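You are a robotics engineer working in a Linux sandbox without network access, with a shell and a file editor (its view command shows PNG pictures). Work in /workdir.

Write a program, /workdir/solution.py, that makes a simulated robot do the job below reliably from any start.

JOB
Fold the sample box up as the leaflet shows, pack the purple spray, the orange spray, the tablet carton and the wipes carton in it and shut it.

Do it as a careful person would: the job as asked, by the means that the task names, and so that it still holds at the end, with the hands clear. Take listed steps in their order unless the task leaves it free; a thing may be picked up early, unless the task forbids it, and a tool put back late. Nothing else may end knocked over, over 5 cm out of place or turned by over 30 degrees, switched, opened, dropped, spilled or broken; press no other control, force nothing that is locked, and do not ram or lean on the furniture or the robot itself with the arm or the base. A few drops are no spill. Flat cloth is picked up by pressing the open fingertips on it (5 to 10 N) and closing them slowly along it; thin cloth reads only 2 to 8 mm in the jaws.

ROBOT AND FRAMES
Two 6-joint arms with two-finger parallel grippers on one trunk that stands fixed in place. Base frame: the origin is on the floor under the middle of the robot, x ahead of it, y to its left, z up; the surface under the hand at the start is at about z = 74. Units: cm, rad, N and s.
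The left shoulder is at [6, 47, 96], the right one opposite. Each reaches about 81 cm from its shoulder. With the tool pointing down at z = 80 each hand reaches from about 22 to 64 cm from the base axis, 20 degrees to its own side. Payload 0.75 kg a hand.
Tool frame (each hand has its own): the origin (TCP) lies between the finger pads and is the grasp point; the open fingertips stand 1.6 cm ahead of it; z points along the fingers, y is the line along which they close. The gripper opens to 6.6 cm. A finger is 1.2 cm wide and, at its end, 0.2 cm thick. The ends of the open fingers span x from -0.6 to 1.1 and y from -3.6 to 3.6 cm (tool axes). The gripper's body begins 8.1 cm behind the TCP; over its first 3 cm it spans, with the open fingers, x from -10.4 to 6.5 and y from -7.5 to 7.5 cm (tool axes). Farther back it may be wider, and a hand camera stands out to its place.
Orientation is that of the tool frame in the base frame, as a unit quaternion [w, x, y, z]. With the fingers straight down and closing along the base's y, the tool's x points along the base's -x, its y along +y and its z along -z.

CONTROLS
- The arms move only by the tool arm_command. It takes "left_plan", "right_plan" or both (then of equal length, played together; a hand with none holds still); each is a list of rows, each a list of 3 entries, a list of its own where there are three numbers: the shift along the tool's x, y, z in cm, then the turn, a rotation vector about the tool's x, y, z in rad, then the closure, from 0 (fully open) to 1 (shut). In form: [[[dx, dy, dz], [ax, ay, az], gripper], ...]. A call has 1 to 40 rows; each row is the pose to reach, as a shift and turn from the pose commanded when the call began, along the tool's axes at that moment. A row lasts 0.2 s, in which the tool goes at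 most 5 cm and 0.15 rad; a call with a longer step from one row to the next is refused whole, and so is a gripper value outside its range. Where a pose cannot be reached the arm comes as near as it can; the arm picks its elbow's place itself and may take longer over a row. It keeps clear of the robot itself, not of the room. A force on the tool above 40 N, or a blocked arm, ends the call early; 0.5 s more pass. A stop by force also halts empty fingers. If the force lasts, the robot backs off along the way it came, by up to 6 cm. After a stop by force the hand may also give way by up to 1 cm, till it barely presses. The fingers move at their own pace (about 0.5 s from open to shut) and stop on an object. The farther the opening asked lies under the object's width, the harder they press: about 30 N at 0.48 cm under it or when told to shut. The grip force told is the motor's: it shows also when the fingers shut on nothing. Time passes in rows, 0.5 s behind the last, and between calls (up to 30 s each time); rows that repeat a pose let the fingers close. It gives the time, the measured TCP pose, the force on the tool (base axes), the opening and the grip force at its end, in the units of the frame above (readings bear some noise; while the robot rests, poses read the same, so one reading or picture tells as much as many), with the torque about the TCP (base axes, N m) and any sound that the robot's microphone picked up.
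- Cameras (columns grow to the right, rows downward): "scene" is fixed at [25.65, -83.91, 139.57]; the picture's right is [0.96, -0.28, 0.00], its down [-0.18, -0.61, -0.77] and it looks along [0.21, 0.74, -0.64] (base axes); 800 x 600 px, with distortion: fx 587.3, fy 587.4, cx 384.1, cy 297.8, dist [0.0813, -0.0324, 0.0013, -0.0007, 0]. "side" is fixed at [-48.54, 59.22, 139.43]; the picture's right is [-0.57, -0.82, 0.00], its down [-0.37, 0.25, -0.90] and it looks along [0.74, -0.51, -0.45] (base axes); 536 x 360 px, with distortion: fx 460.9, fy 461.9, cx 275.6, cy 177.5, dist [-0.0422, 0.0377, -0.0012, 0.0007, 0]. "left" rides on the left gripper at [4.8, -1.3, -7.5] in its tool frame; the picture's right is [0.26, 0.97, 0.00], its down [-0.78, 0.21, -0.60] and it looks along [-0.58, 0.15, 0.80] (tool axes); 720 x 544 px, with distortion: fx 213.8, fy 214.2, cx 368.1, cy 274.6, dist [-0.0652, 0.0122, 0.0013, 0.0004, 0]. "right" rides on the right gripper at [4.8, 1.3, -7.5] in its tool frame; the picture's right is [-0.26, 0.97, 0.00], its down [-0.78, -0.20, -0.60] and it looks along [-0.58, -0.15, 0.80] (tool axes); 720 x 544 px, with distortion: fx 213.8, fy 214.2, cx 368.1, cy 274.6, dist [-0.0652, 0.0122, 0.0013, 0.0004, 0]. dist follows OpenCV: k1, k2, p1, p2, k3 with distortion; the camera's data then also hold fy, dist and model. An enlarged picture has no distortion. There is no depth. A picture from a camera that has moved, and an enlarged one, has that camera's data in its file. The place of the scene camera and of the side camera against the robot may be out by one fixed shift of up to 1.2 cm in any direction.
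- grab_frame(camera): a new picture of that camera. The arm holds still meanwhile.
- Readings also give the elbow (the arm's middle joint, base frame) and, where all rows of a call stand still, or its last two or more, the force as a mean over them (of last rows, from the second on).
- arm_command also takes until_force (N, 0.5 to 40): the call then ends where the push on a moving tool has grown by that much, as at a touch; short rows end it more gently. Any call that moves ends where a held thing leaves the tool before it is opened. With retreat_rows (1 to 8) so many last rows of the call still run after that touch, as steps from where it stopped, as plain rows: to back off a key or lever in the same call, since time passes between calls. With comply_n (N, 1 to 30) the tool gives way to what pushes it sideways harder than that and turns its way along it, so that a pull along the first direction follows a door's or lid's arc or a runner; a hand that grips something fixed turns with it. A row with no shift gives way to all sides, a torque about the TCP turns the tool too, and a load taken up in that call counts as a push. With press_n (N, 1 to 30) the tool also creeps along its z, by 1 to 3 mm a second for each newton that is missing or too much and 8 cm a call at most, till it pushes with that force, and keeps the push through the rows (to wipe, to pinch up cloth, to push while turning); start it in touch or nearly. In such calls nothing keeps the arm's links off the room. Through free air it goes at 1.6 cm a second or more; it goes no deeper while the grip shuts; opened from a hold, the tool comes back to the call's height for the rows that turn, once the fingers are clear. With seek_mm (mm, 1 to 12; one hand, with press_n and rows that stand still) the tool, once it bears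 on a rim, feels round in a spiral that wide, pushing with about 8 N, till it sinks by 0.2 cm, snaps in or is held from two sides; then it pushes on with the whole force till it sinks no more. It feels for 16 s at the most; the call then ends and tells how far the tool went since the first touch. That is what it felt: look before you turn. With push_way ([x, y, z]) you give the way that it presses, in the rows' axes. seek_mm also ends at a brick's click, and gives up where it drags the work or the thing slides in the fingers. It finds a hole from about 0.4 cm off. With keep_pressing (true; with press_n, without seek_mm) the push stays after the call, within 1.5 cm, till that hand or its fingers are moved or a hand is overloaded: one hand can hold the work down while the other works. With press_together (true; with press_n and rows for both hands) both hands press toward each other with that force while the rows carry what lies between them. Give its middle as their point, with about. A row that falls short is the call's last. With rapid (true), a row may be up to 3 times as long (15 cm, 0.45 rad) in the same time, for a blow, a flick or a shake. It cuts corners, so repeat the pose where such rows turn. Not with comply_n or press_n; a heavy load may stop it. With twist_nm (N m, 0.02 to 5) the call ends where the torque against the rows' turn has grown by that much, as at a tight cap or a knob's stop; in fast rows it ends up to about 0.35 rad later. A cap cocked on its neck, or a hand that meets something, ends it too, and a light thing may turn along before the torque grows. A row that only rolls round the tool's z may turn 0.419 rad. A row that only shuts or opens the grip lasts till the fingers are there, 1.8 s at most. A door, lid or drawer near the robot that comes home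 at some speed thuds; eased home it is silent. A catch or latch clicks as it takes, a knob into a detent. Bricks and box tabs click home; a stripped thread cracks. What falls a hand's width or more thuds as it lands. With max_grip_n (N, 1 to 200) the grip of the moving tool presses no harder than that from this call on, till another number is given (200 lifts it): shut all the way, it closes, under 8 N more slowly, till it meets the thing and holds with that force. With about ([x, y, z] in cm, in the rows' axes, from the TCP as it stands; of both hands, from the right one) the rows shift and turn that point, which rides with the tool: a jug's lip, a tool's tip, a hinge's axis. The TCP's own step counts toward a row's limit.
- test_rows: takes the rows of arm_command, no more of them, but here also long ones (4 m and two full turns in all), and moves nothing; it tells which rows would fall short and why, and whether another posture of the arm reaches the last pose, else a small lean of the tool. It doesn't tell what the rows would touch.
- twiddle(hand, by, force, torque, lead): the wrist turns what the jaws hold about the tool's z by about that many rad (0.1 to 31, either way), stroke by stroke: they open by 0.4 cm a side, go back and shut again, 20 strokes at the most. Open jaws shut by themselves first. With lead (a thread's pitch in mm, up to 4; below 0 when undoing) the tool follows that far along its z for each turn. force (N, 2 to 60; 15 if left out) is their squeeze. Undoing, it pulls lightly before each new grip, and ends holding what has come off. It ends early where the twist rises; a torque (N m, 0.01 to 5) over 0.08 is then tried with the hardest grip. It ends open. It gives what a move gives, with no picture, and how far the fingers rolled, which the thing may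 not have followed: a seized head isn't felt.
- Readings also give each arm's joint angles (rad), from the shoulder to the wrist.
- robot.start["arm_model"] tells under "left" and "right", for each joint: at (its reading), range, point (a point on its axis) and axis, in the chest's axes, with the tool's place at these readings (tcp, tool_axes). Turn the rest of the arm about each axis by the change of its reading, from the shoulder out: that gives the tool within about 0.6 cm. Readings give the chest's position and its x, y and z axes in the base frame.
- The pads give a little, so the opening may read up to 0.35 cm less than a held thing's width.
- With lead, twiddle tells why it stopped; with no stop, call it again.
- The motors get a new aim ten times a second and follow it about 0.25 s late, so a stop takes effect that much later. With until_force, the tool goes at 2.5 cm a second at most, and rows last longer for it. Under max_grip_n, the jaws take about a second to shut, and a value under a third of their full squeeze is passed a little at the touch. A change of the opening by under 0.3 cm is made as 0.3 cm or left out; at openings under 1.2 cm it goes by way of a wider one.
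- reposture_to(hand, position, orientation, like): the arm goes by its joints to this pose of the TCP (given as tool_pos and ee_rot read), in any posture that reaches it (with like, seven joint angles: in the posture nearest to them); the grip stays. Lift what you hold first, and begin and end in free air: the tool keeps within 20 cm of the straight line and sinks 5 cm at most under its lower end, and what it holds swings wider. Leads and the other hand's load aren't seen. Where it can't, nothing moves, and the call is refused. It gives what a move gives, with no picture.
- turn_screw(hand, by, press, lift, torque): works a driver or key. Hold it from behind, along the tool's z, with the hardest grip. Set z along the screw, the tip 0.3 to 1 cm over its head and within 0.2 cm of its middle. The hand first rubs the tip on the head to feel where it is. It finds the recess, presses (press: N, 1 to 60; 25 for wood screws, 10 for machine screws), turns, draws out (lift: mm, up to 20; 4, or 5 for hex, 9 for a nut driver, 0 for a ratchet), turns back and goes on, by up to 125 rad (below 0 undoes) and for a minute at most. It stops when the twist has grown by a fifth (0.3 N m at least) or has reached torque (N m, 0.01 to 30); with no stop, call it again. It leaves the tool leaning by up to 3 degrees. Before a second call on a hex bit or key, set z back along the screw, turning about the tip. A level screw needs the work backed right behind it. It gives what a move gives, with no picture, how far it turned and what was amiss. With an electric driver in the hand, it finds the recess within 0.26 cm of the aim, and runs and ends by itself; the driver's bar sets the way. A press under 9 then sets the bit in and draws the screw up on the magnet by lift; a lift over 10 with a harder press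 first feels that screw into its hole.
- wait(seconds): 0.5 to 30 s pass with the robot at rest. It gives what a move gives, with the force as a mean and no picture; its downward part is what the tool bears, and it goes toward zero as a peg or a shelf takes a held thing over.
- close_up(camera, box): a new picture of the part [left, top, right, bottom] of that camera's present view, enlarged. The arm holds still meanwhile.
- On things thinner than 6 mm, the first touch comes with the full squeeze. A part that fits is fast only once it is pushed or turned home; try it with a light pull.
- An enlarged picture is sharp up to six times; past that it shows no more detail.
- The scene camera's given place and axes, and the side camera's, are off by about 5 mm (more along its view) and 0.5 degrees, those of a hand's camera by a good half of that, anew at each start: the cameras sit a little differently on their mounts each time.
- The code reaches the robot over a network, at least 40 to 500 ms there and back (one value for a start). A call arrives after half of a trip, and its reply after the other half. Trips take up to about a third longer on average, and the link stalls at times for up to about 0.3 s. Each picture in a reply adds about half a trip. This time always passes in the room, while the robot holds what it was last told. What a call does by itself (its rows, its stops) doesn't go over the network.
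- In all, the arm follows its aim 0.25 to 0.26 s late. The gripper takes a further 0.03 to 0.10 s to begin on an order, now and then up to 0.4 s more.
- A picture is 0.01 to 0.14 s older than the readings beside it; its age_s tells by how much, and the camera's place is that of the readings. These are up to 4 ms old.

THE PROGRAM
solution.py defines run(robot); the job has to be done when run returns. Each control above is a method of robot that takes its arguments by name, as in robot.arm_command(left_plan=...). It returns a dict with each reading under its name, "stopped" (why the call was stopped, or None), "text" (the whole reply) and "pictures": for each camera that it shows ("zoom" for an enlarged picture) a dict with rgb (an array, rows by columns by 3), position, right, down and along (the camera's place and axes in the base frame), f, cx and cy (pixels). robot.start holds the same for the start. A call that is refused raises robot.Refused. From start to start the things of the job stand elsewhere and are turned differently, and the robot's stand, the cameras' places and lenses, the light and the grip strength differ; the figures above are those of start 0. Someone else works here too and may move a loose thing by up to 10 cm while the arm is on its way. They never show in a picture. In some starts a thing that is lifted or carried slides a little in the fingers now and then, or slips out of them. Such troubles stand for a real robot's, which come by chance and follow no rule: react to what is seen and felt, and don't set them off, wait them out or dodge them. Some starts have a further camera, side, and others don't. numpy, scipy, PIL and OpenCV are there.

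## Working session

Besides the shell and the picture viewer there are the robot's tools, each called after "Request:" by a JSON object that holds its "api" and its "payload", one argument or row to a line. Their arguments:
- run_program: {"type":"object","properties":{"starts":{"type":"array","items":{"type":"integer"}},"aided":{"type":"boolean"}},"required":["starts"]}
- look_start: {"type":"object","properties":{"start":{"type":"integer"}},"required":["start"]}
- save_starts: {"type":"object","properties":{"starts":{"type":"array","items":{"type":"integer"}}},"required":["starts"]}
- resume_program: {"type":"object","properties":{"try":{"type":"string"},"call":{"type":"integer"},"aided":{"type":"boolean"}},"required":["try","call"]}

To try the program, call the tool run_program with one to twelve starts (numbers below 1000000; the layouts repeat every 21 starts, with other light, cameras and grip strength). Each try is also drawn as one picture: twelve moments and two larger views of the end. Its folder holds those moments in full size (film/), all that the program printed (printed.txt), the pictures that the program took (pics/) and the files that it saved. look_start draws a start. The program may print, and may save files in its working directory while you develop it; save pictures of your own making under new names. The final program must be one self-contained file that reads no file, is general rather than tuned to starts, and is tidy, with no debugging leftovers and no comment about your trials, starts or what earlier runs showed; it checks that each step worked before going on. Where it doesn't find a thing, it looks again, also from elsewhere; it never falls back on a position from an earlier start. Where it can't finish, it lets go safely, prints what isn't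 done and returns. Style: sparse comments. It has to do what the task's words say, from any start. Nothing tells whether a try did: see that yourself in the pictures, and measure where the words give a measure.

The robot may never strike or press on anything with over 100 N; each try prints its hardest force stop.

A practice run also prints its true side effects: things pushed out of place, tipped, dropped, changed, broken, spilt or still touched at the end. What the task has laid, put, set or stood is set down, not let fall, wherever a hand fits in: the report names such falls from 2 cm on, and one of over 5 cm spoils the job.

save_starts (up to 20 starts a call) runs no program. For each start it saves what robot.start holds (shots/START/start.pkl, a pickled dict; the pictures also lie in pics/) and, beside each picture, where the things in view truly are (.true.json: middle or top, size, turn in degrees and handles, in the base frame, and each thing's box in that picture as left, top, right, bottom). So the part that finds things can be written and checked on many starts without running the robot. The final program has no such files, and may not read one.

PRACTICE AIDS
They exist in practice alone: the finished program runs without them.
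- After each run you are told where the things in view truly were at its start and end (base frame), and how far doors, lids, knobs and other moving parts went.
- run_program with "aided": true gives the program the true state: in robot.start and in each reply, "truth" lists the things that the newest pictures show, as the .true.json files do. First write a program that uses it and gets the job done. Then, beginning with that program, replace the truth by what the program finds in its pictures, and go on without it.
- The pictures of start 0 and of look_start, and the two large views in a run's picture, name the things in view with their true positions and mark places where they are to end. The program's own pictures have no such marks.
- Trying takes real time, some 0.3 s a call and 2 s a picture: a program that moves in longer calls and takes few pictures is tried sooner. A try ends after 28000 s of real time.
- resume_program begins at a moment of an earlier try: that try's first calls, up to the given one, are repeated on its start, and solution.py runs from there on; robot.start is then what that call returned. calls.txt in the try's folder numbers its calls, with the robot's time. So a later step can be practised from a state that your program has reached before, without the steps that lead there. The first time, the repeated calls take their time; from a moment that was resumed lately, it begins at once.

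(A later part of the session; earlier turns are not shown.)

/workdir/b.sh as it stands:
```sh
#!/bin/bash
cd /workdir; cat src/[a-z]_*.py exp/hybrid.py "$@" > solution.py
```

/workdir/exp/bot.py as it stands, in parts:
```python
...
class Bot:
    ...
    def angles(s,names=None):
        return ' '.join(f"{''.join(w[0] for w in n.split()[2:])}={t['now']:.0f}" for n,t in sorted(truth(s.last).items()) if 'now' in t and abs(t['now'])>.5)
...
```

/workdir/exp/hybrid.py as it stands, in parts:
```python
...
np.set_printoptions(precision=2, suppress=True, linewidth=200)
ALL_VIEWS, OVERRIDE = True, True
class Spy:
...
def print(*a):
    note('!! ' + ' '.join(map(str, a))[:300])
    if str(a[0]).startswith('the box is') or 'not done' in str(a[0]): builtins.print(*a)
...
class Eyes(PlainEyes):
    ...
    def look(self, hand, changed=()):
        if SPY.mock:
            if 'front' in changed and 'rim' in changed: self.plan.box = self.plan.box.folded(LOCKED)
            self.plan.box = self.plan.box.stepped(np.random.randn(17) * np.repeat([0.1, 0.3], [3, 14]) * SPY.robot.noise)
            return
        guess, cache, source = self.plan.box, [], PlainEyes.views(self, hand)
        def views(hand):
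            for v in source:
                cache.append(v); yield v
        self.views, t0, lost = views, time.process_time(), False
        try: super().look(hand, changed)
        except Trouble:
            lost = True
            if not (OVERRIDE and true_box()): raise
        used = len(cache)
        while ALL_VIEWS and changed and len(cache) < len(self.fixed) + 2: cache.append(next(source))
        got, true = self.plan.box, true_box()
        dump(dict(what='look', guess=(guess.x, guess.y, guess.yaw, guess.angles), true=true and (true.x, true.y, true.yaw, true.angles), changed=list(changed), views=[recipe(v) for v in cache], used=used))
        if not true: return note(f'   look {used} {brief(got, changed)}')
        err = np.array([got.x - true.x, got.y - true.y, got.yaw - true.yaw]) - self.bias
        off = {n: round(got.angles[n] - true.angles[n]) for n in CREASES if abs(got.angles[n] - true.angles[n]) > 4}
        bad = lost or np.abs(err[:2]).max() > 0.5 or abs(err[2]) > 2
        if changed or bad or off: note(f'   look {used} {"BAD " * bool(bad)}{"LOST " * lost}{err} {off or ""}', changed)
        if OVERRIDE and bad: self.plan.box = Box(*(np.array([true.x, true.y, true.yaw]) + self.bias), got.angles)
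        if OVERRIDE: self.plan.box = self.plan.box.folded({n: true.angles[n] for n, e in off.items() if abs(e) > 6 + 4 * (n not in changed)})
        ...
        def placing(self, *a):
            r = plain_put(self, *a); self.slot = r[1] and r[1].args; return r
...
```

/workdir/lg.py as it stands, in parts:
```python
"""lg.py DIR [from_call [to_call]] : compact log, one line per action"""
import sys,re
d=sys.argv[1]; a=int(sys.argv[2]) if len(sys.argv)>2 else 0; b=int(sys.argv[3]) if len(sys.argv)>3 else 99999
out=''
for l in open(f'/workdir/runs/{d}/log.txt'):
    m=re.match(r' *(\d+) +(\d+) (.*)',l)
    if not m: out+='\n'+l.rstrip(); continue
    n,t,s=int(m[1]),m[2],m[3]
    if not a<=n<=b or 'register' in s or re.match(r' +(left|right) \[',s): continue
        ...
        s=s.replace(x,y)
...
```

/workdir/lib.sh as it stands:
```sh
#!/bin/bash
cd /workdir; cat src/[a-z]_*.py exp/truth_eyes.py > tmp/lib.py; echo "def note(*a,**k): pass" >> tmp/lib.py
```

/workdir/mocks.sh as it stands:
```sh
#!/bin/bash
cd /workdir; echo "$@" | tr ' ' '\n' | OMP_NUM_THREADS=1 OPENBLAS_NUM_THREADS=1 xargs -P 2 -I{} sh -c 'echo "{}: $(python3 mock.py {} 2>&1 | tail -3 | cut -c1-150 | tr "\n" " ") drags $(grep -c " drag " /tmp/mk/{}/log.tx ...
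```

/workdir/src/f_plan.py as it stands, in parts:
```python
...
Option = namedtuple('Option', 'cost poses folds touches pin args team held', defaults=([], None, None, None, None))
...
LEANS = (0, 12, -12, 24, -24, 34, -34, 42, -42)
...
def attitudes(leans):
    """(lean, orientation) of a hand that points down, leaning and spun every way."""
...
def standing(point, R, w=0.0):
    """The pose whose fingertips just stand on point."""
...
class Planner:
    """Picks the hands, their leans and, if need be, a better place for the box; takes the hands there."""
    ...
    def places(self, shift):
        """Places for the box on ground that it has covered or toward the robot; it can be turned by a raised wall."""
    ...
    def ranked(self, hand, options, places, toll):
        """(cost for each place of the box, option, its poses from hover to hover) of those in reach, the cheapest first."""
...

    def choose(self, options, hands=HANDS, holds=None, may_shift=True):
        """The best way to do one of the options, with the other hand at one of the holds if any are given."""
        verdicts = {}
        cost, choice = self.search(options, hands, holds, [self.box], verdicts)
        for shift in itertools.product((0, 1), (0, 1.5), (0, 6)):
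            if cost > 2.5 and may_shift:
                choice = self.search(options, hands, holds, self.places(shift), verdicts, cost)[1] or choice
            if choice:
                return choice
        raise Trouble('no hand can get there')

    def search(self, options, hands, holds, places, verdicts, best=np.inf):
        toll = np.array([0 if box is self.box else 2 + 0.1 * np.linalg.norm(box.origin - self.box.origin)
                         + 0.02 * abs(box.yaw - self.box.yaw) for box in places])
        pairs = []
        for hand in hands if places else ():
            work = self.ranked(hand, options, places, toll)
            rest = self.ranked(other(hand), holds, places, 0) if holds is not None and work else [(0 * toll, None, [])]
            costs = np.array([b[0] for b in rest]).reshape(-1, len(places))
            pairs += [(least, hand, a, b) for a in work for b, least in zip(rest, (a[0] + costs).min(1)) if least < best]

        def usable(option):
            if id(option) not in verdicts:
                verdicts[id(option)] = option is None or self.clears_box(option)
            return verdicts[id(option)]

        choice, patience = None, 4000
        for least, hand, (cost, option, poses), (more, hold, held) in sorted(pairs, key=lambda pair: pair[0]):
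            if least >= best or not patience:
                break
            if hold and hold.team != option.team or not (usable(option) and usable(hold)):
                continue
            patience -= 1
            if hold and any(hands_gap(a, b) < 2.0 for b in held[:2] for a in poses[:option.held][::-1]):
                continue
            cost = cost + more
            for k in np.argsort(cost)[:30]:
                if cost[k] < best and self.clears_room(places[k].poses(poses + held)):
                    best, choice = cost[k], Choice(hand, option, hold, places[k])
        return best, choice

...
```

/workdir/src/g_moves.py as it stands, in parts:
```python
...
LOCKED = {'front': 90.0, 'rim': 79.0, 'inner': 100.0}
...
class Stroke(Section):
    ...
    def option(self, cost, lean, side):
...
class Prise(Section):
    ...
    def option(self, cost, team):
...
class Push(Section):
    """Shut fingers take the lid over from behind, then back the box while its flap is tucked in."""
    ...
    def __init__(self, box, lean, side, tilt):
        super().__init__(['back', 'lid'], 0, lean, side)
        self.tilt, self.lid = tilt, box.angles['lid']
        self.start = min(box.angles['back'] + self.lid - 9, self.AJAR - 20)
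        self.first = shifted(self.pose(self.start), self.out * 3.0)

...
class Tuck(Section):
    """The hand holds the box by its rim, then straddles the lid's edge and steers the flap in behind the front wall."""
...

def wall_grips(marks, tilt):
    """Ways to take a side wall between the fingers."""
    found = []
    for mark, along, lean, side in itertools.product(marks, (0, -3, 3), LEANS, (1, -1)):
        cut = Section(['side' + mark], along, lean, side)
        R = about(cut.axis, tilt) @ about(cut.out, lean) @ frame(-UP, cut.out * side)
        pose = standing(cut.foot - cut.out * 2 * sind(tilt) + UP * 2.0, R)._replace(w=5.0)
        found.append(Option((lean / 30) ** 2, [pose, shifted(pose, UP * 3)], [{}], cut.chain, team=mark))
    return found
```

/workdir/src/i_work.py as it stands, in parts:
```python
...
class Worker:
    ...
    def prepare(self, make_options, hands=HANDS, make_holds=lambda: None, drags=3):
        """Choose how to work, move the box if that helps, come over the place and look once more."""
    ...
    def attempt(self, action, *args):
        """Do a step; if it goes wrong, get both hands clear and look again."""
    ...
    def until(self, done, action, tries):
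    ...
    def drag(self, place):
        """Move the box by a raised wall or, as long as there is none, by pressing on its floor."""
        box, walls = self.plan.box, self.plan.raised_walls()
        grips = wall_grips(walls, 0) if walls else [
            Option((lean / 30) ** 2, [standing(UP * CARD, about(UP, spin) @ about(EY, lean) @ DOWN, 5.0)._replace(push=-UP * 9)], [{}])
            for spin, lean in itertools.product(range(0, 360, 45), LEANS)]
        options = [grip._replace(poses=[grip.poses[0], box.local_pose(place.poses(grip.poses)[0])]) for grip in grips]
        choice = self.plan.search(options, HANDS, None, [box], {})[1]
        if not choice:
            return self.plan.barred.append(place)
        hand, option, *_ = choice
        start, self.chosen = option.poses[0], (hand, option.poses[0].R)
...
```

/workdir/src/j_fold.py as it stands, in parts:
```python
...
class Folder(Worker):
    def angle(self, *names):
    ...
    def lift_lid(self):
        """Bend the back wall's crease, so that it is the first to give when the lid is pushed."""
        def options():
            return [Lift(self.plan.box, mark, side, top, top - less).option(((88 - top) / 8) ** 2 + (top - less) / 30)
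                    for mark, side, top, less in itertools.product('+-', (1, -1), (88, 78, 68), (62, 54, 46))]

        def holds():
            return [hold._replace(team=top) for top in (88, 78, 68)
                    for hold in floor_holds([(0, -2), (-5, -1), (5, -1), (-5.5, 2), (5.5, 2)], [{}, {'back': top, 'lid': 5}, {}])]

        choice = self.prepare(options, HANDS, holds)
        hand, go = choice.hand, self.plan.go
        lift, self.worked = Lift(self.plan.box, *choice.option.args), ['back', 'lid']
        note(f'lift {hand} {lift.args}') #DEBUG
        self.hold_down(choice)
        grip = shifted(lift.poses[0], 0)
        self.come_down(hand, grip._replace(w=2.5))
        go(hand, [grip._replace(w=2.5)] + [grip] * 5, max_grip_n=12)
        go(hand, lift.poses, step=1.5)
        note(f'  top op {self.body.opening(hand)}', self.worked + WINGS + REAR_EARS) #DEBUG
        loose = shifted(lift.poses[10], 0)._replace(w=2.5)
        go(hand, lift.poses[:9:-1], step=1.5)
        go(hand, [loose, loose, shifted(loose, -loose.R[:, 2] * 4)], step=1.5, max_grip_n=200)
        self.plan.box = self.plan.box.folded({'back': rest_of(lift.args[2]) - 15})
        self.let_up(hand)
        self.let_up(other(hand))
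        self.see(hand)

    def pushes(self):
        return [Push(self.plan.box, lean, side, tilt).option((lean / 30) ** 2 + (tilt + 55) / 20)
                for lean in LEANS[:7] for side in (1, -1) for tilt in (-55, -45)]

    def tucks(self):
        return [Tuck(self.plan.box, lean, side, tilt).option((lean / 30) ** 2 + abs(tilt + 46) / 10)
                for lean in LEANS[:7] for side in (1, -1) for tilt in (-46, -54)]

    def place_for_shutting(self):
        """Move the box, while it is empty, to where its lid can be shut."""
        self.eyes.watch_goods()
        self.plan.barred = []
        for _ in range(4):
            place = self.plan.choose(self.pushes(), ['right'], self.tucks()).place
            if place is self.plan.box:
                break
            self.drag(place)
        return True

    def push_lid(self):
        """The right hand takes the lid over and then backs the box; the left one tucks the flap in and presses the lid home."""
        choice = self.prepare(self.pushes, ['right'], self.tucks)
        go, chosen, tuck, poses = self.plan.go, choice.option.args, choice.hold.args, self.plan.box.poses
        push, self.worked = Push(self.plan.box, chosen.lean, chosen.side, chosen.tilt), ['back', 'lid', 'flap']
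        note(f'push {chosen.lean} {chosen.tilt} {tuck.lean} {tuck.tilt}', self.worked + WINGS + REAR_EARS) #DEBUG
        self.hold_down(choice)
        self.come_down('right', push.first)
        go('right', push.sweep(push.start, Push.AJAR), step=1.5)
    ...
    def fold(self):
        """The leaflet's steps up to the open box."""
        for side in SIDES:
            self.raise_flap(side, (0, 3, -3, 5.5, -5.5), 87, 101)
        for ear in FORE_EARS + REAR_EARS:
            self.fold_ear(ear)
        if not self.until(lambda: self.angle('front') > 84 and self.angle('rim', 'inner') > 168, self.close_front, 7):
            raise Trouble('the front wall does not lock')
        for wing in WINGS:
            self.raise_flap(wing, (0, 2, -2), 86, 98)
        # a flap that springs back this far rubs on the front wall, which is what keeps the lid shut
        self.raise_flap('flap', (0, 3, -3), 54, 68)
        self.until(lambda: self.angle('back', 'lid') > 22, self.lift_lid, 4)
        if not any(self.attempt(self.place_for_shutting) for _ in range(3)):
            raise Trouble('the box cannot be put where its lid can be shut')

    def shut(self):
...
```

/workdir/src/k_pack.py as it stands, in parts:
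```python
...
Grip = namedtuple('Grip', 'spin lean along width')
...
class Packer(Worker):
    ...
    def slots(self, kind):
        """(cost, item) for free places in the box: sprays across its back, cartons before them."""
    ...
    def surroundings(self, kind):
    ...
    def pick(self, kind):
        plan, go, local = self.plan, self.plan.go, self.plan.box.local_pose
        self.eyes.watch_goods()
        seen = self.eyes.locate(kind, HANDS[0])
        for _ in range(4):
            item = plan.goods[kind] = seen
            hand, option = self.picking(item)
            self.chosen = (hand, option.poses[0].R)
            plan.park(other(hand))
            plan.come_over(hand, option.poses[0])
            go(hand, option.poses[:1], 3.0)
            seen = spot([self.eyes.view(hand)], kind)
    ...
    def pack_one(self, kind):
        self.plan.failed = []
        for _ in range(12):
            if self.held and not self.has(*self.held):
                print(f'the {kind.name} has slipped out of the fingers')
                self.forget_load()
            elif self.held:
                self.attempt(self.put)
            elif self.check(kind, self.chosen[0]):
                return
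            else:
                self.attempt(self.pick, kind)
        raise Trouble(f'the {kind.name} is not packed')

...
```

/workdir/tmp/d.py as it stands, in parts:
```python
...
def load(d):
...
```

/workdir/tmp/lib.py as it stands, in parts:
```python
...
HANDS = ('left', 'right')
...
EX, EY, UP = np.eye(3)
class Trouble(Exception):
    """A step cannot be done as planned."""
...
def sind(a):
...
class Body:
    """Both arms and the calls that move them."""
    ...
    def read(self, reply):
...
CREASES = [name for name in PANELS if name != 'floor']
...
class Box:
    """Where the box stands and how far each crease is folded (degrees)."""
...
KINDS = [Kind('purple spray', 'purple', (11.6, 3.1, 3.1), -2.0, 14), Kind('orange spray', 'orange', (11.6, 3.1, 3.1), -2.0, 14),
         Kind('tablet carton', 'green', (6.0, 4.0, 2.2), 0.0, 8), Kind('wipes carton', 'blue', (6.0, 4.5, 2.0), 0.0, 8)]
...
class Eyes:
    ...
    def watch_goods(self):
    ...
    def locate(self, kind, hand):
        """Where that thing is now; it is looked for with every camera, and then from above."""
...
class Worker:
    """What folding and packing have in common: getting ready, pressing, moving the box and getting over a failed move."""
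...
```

```bash
cd /workdir && export PYTHONPATH=$PYTHONPATH:. && python3 - <<'E'
p='/workdir/exp/hybrid.py'; s=open(p).read()
s=s.replace("np.random.randn(17) * np.repeat([0.1, 0.3], [3, 14]) * SPY.robot.noise","np.random.randn(17) * np.array([0.1] * 3 + [1.0 if n in changed else 0.05 for n in CREASES]) * SPY.robot.noise")
open(p,'w').write(s)
E
./lib.sh; cat > tmp/map.py <<'E'
from tmp.d import *
import types
start=pickle.load(open('shots/0/start.pkl','rb'))
class R: pass
r=R(); r.start=start
plan=Planner(Body(r)); eyes=types.SimpleNamespace(plan=plan,body=plan.body,rest={})
f,p=Folder(eyes),Packer(eyes)
A={**dict.fromkeys(CREASES,90.0),**LOCKED,'back':26.,'lid':0.,'flap':58.}
plan.table_edge=24; plan.clears_room=lambda *a: True; plan.in_room=lambda *a: True
plan.box=Box(38,-6,0,A); pushes,tucks=f.pushes(),f.tucks(); V={}
for yaw in (-24,-12,0,12,24,36):
    print('yaw',yaw,'  (shut | spray lean0 at back slot | best lean at back slot)')
    for y in (3,0,-3,-6,-9,-12,-15):
        row=[[],[],[]]
        for x in (30,32,34,36,38,40,42,44):
            plan.box=Box(x,y,yaw,A)
            c,ch=plan.search(pushes,['right'],tucks,[plan.box],V)
            row[0].append(f'{c:4.1f}' if ch else '  - ')
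            if not ch: row[1].append('    '); row[2].append('    '); continue
            K=KINDS[0]; sl=p.slots(K); ar=p.surroundings(K)
            cs={l:p.placing('left',Grip(0,l,0,3.1),sl[:8],ar)[0] for l in (0,12,-12,24,-24,34,-34)}
            row[1].append(f'{cs[0]:4.1f}' if cs[0]<99 else '  - ')
            row[2].append(f'{min((abs(l) for l in cs if cs[l]<4),default=99):4d}')
        print(f'{y:3d}',' | '.join(' '.join(r) for r in row))
E
time python3 tmp/map.py
```

```text
yaw -24   (shut | spray lean0 at back slot | best lean at back slot)
  3   -    -    -    -    -   0.5  0.3  0.3 |                           1.0  2.2 16.0 |                             0    0   12
  0   -    -    -    -    -   0.4  0.5  0.9 |                          11.7   -    -  |                            12   12   12
 -3   -    -    -    -    -   1.5  1.1  0.9 |                            -    -    -  |                            12   24   24
 -6   -    -    -    -    -   1.3  1.9 12.0 |                            -    -    -  |                            24   24   34
 -9   -    -    -    -    -  21.5   -    -  |                            -            |                            99          
-12   -    -    -    -    -    -    -    -  |                                         |                                        
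-15   -    -    -    -    -    -    -    -  |                                         |                                        
yaw -12   (shut | spray lean0 at back slot | best lean at back slot)
  3   -   0.2  0.2  0.2  0.2  0.2  0.3  0.3 |       0.2  0.2  0.3  1.0  1.0  2.0 13.2 |         0    0    0    0    0    0   12
  0   -   0.2  0.2  0.2  0.4  0.3  0.3  2.0 |       0.8  1.0  1.0  2.1 10.3   -    -  |         0    0    0    0   12   12   12
 -3   -   0.2  0.6  0.4  0.4  1.8 16.2   -  |       1.3  3.6 17.1   -    -    -       |         0    0   12   12   12   24     
 -6   -   0.7  0.8  3.8 24.7   -    -  19.0 |        -    -    -    -              -  |        12   12   24   24             99
 -9   -  18.1   -    -    -    -    -    -  |        -                                |        99                              
-12   -    -    -    -    -    -    -    -  |                                         |                                        
-15   -    -    -    -    -    -    -    -  |                                         |                                        
yaw 0   (shut | spray lean0 at back slot | best lean at back slot)
  3  0.3  0.2  0.1  0.0  0.0  0.0  0.0  0.4 |  0.2  0.2  0.3  0.6  1.0  1.0  2.1 13.0 |    0    0    0    0    0    0    0   12
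  0  0.3  0.2  0.2  0.0  0.0  1.0  0.6  1.5 |  0.4  1.0  1.0  1.0  2.3 11.0   -    -  |    0    0    0    0    0   12   12   24
 -3  0.2  0.2  0.1  1.5  1.1  2.2 14.6   -  |  1.0  1.4  4.1 19.6   -    -    -       |    0    0   12   12   12   24   34     
 -6  0.9  4.8   -   6.2 27.6   -    -    -  | 18.4   -         -    -                 |   12   24        99   99               
 -9   -    -    -    -    -    -    -    -  |                                         |                                        
-12   -    -    -    -    -    -    -    -  |                                         |                                        
-15   -    -    -    -    -    -    -    -  |                                         |                                        
yaw 12   (shut | spray lean0 at back slot | best lean at back slot)
  3  0.2  0.2  0.2  0.2  0.2  0.1  0.0  0.9 |  0.2  0.2  0.3  1.0  1.0  1.0  2.4 15.4 |    0    0    0    0    0    0    0   12
  0  0.2  0.2  0.2  0.2  0.3  0.5  6.2   -  |  1.0  1.0  1.0  1.1  2.7 14.0   -       |    0    0    0    0    0   12   24     
 -3  0.2  0.2  0.9  1.2  2.0  2.5   -    -  |  1.0  1.8  5.5 27.0   -    -            |    0    0   12   24   99   99          
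 -6  2.2 15.6 14.9   -   1.9  2.8  7.6   -  | 27.8   -    -         -    -    -       |   99   99   99        99   99   99     
 -9   -    -    -    -    -    -    -    -  |                                         |                                        
-12   -    -    -    -    -    -    -    -  |                                         |                                        
-15   -    -    -    -    -    -    -    -  |                                         |                                        
yaw 24   (shut | spray lean0 at back slot | best lean at back slot)
  3  0.6  0.6  0.3  0.2  0.2  0.3  0.4  1.7 |  0.2  0.3  0.5  1.0  1.0  1.1  3.1 21.7 |    0    0    0    0    0    0    0   24
  0  0.6  0.6  0.5  0.3  0.2  1.4  1.4  1.7 |  1.0  1.0  1.0  1.2  3.7 21.2   -    -  |    0    0    0    0    0   99   99   99
 -3  0.6  0.6  0.7  1.3 11.5  1.6  3.2 12.6 |  1.2  2.5  8.9   -    -    -    -    -  |    0    0   99   99   99   99   99   99
 -6  0.8  3.7 16.0   -    -    -    -    -  |   -    -    -                           |   99   99   99                         
 -9   -    -    -    -    -    -    -    -  |                                         |                                        
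-12   -    -    -    -    -    -    -    -  |                                         |                                        
-15   -    -    -    -    -    -    -    -  |                                         |                                        
yaw 36   (shut | spray lean0 at back slot | best lean at back slot)
  3  1.4  0.9  0.9  1.4  6.0   -    -    -  |  0.2  0.3  0.7  1.0  1.0                |    0    0    0    0    0               
  0  1.3  1.1  1.0  1.3  2.5 27.7   -    -  |  1.0  1.0  1.0  1.4  5.2   -            |    0    0    0    0   99   99          
 -3  1.3  1.4  1.2  1.2  2.4 29.1   -    -  |  1.0  2.2  8.3   -    -    -            |    0    0   99   99   99   99          
 -6  1.3  1.4  1.6  6.1   -    -    -    -  |   -    -    -    -                      |   99   99   99   99                    
 -9  1.5  4.6   -    -    -    -    -    -  |   -    -                                |   99   99                              
-12   -    -    -    -    -    -    -    -  |                                         |                                        
-15   -    -    -    -    -    -    -    -  |                                         |                                        
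real	0m28.002s
user	0m27.996s
sys	0m0.028s
```

```bash
cd /workdir && python3 lg.py 088_start0 1150 1385 | cut -c1-420 | tail -8; python3 lg.py 088_start5 1250 1480 | cut -c1-420 | tail -8
```

```text
1200 S R flap (-3,0,-1) p51 k33 ; m0.08 ; op 4.92(5.50) 6N (45.7,-5.4,-23) flap43 ; lk3 {'rim': -5,'i': 5,'fe+': -8} (45.8,-5.1,-23) flap18 ; lk1 {'rim': -5,'i': 5,'fe+': -8} (45.8,-5.1,-23)
1225 S R flap (0,-12,-1) p78 k34 ; m0.06 ; !! stop 21 (R)LEFT,of 21 ; lk2 {'rim': -5,'i': 5,'fe+': -8} (46.5,-3.9,-23) flap34 ; lk1 {'rim': -5,'i': 5,'fe+': -8} (46.5,-3.9,-23) ; lk1 {'rim': -5,'i': 5,'fe+': -8} (42.2,-12.5,11)
1259 drag R to (42.8,-12.9,12) (42.2,-12.5,11) s+90 s-90 ; lk1 {'rim': -5,'i': 5,'fe+': -8} (42.2,-12.5,11) ; lk1 {'rim': -6,'i': 5,'fe+': -8} (36.0,-15.2,23)
1275 drag R to (36.6,-15.5,24) (36.0,-15.2,23) s+90 s-90 ; lk1 {'rim': -6,'i': 5,'fe+': -8} (36.0,-15.2,23)
1282 S R flap (0,0,-1) p113 k30 ; m0.02 ; op 2.42(2.78) 0N (36.0,-15.3,23) flap109 ; lk2 {'rim': -8,'fe+': -8} (35.9,-14.6,24) flap59 ; lk1 {'rim': -5,'i': 5,'fe+': -8} (35.9,-14.6,24) ; lk1 {'rim': -5,'i': 6,'fe+': -8,'w+': -7} (34.0,-11.6,24)
1316 drag R to (34.5,-11.5,24) (34.0,-11.6,24) s+90 s-90 ; lk2 {'rim': -5,'i': 6,'fe+': -8} (34.0,-11.6,24)
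1333 lift R ('-',1,78,24) ; mL0.02 ; top op 0.23 (33.9,-11.5,23) back78 lid-0 re+89 re-92 w+93 w-91 ; lk6 {'rim': -4,'i': 5,'fe+': -7} (33.8,-11.3,24) back28 lid-0 ; lk1 {'rim': -5,'i': 5,'fe+': -7} (33.8,-11.3,24) ; lk1 {'rim': -5,'i': 4,'fe+': -7} (31.8,-2.3,12)
1384 drag R to (32.2,-2.3,12) (31.8,-2.3,12) s+90 s-90
1292 S R flap (3,0,-1) p51 k34 ; m-0.14 ; op 4.65(5.51) 0N (49.3,0.3,-35) flap28 ; lk2 {'rim': -6,'i': 6,'flap': 5} (49.5,0.6,-35) flap19 ; lk1 {'rim': -7,'i': 4,'flap': 5} (49.5,0.6,-35)
1319 S R flap (3,0,1) p90 k34 ; m-0.12 ; op 3.32(3.96) 0N (50.5,1.8,-35) flap64 ; lk3 {'rim': -6,'i': 4} (50.6,2.0,-35) flap40 ; lk1 {'rim': -6} (50.6,2.0,-35)
1344 S R flap (0,0,1) p113 k33 ; m-0.08 ; op 2.42(2.64) 0N (50.6,2.0,-35) flap110 ; lk2 {'rim': -6,'i': 5} (51.0,2.4,-35) flap55 ; lk2 {'rim': -6,'i': 5} (51.0,2.4,-35) ; lk1 {'rim': -6,'i': 5} (38.7,-9.5,-24)
1382 drag L to (38.8,-9.5,-24) (38.7,-9.5,-24) s+89 s-90 ; lk1 {'rim': -6,'i': 5} (38.7,-9.5,-24)
1395 lift R ('+',1,78,24) ; mL-0.28 ; top op 0.22 (38.8,-9.6,-24) back-0 lid4 re+88 re-89 w+90 w-88 ; lk6 {'rim': -6,'i': 6} (38.7,-9.7,-25) back23 lid-1 ; lk1 {'rim': -7,'i': 6} (38.7,-9.7,-25) ; lk1 {'rim': -7,'i': 6} (34.6,-1.0,-12)
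1446 drag R to (34.5,-0.5,-12) (34.6,-1.0,-12) s+90 s-90 ; check purple spray False [ 0.67 27.76 0.3 ] 96 err -0.2,0.7,2 true 41.0,25.5,76.1,82 tilt 90
1460 pick L purple spray (Grip(spin0,lean24,along0,width3.1),0) err -0.2,0.3,-0 true 41.0,25.5,76.1,82 tilt 90 ; between True err -0.3,0.4,0 true 41.0,25.5,76.1,82 tilt 90 ; mL0.03 ; gripped 2.94 11.5N err 0.2,0.2,1 true 40.6,25.6,76.2,81 tilt 90 ; lk1 {'rim': -7,'i': 6} (34.6,-1.0,-12)
1480 put [ 0.13 -5.58 0.3 ] 180 cost 0.2 op 2.94 err 0.0,-0.0,0 true 33.3,-6.4,82.8,168 tilt 90
```

```bash
cd /workdir && python3 - <<'E'
p='/workdir/src/f_plan.py'; s=open(p).read()
a=s.index("    def choose("); b=s.index("        pairs = []")
s=s[:a]+'''    def choose(self, options, hands=HANDS, holds=None, may_shift=True, besides=()):
        """The best way to do one of the options, with the other hand at one of the holds if any are given.

        It counts for a place of the box if the left hand can also do one of the options besides.
        """
        verdicts = {}
        cost, choice = self.search(options, hands, holds, [self.box], verdicts, besides=besides)
        for shift in itertools.product((0, 1), (0, 1.5), (0, 6)):
            if cost > 2.5 + len(self.packed) and may_shift:
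                choice = self.search(options, hands, holds, self.places(shift), verdicts, cost, besides)[1] or choice
            if choice:
                return choice
        raise Trouble('no hand can get there')

    def search(self, options, hands, holds, places, verdicts, best=np.inf, besides=()):
        if not places:
            return best, None
        toll = np.array([0 if box is self.box else 2 + 0.1 * np.linalg.norm(box.origin - self.box.origin)
                         + 0.02 * abs(box.yaw - self.box.yaw) for box in places])
        if besides:
            toll = np.min([toll + 20] + [cost for cost, *_ in self.ranked('left', besides, places, toll)], axis=0)
'''+s[b:]
s=s.replace("for hand in hands if places else ():","for hand in hands:")
open(p,'w').write(s)

p='/workdir/src/j_fold.py'; s=open(p).read()
a=s.index("    def pushes("); b=s.index("    def push_lid(")
s=s[:a]+s[b:]
s=s.replace('''        self.until(lambda: self.angle('back', 'lid') > 22, self.lift_lid, 4)
        if not any(self.attempt(self.place_for_shutting) for _ in range(3)):
            raise Trouble('the box cannot be put where its lid can be shut')
''','''        self.until(lambda: self.angle('back', 'lid') > 20, self.lift_lid, 4)
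        if self.angle('back', 'lid') < 15:
            raise Trouble('the back wall does not stay up')
''')
s=s.replace(".option(((88 - top) / 8) ** 2 + (top - less) / 30)",".option(((88 - top) / scale) ** 2 + (top - less) / 30)")
s=s.replace('''        choice = self.prepare(options, HANDS, holds)
        hand, go = choice.hand, self.plan.go
        lift,''','''        scale = 8 if self.angle('back') < 10 else 2.5
        choice = self.prepare(options, HANDS, holds)
        hand, go = choice.hand, self.plan.go
        lift,''')
open(p,'w').write(s)

p='/workdir/src/i_work.py'; s=open(p).read()
s=s.replace("grips = wall_grips(walls, 0) if walls else [","grips = wall_grips(walls, 0, *(2.6, 2.8) * bool(self.plan.packed)) if walls else [")
s=s.rstrip()+'''

    def pushes(self):
        return [Push(self.plan.box, lean, side, tilt).option((lean / 30) ** 2 + (tilt + 55) / 20)
                for lean in LEANS[:7] for side in (1, -1) for tilt in (-55, -45)]

    def tucks(self):
        return [Tuck(self.plan.box, lean, side, tilt).option((lean / 30) ** 2 + abs(tilt + 46) / 10)
                for lean in LEANS[:7] for side in (1, -1) for tilt in (-46, -54)]

    def place_box(self):
        """Move the box to where it can be both packed and shut."""
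        reaches = [Option((lean / 13) ** 2, [standing(np.array([0, -5.7, 0.85]), R)], [{}]) for lean, R in attitudes((0, 12, 24))]
        self.eyes.watch_goods()
        self.plan.barred = []
        for _ in range(4):
            place = self.plan.choose(self.pushes(), ['right'], self.tucks(), besides=reaches).place
            if place is self.plan.box:
                break
            self.drag(place)


'''
open(p,'w').write(s)

p='/workdir/src/g_moves.py'; s=open(p).read()
s=s.replace("def wall_grips(marks, tilt):","def wall_grips(marks, tilt, w=5.0, height=2.0):")
s=s.replace("pose = standing(cut.foot - cut.out * 2 * sind(tilt) + UP * 2.0, R)._replace(w=5.0)","pose = standing(cut.foot - cut.out * height * sind(tilt) + UP * height, R)._replace(w=w)")
s=s.replace("self.start = min(box.angles['back'] + self.lid - 9, self.AJAR - 20)","self.start = np.clip(box.angles['back'] + self.lid - 9, 13, self.AJAR - 20)")
open(p,'w').write(s)

p='/workdir/src/k_pack.py'; s=open(p).read()
s=s.replace('''        self.eyes.watch_goods()
        seen = self.eyes.locate(kind, HANDS[0])''','''        seen = self.eyes.locate(kind, HANDS[0])''')
s=s.replace('''            else:
                self.attempt(self.pick, kind)''','''            else:
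                self.attempt(self.place_box)
                self.attempt(self.pick, kind)''')
open(p,'w').write(s)
E
./b.sh && time ./mocks.sh 3 4 14 16 18 0 1 2 5 6 7 8 9 10 11 12 13 15 17 19
```

```text
4: the box is folded, packed and shut mock ok 1369.9999999999982 527  drags 6 puts 4 !! 1
3: the box is folded, packed and shut mock ok 1492.7999999999986 567  drags 9 puts 5 !! 1
14: the box is folded, packed and shut mock ok 1295.3999999999974 498  drags 4 puts 4 !! 1
16: the box is folded, packed and shut mock ok 1322.7999999999977 510  drags 5 puts 4 !! 1
18: the box is folded, packed and shut mock ok 1327.1999999999982 512  drags 4 puts 4 !! 1
0: the box is folded, packed and shut mock ok 1293.399999999997 504  drags 4 puts 5 !! 1
1: the box is folded, packed and shut mock ok 1352.1999999999987 526  drags 5 puts 4 !! 1
2: the box is folded, packed and shut mock ok 1302.5999999999979 502  drags 5 puts 4 !! 1
5: the box is folded, packed and shut mock ok 1463.1999999999973 563  drags 7 puts 5 !! 1
6: the box is folded, packed and shut mock ok 1385.7999999999988 530  drags 6 puts 5 !! 1
8: the box is folded, packed and shut mock ok 1255.1999999999982 484  drags 3 puts 4 !! 1
7: the box is folded, packed and shut mock ok 1308.9999999999975 505  drags 4 puts 4 !! 1
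10: the box is folded, packed and shut mock ok 1305.9999999999975 508  drags 5 puts 4 !! 1
9: the box is folded, packed and shut mock ok 1248.7999999999975 483  drags 2 puts 4 !! 1
12: the box is folded, packed and shut mock ok 1238.5999999999974 485  drags 3 puts 4 !! 1
11: the box is folded, packed and shut mock ok 1374.3999999999985 525  drags 6 puts 4 !! 1
13: the box is folded, packed and shut mock ok 1322.7999999999986 516  drags 5 puts 4 !! 1
15: the box is folded, packed and shut mock ok 1356.3999999999985 518  drags 5 puts 4 !! 1
17: the box is folded, packed and shut mock ok 1348.3999999999985 525  drags 5 puts 5 !! 1
19: the box is folded, packed and shut mock ok 1332.7999999999977 516  drags 7 puts 4 !! 1
real	3m42.261s
user	7m15.246s
sys	0m1.364s
```

```bash
cd /workdir && sed -i 's/^ALL_VIEWS, OVERRIDE = True, True/ALL_VIEWS, OVERRIDE = False, False/' exp/hybrid.py && ./b.sh
```

```text
(no output)
```

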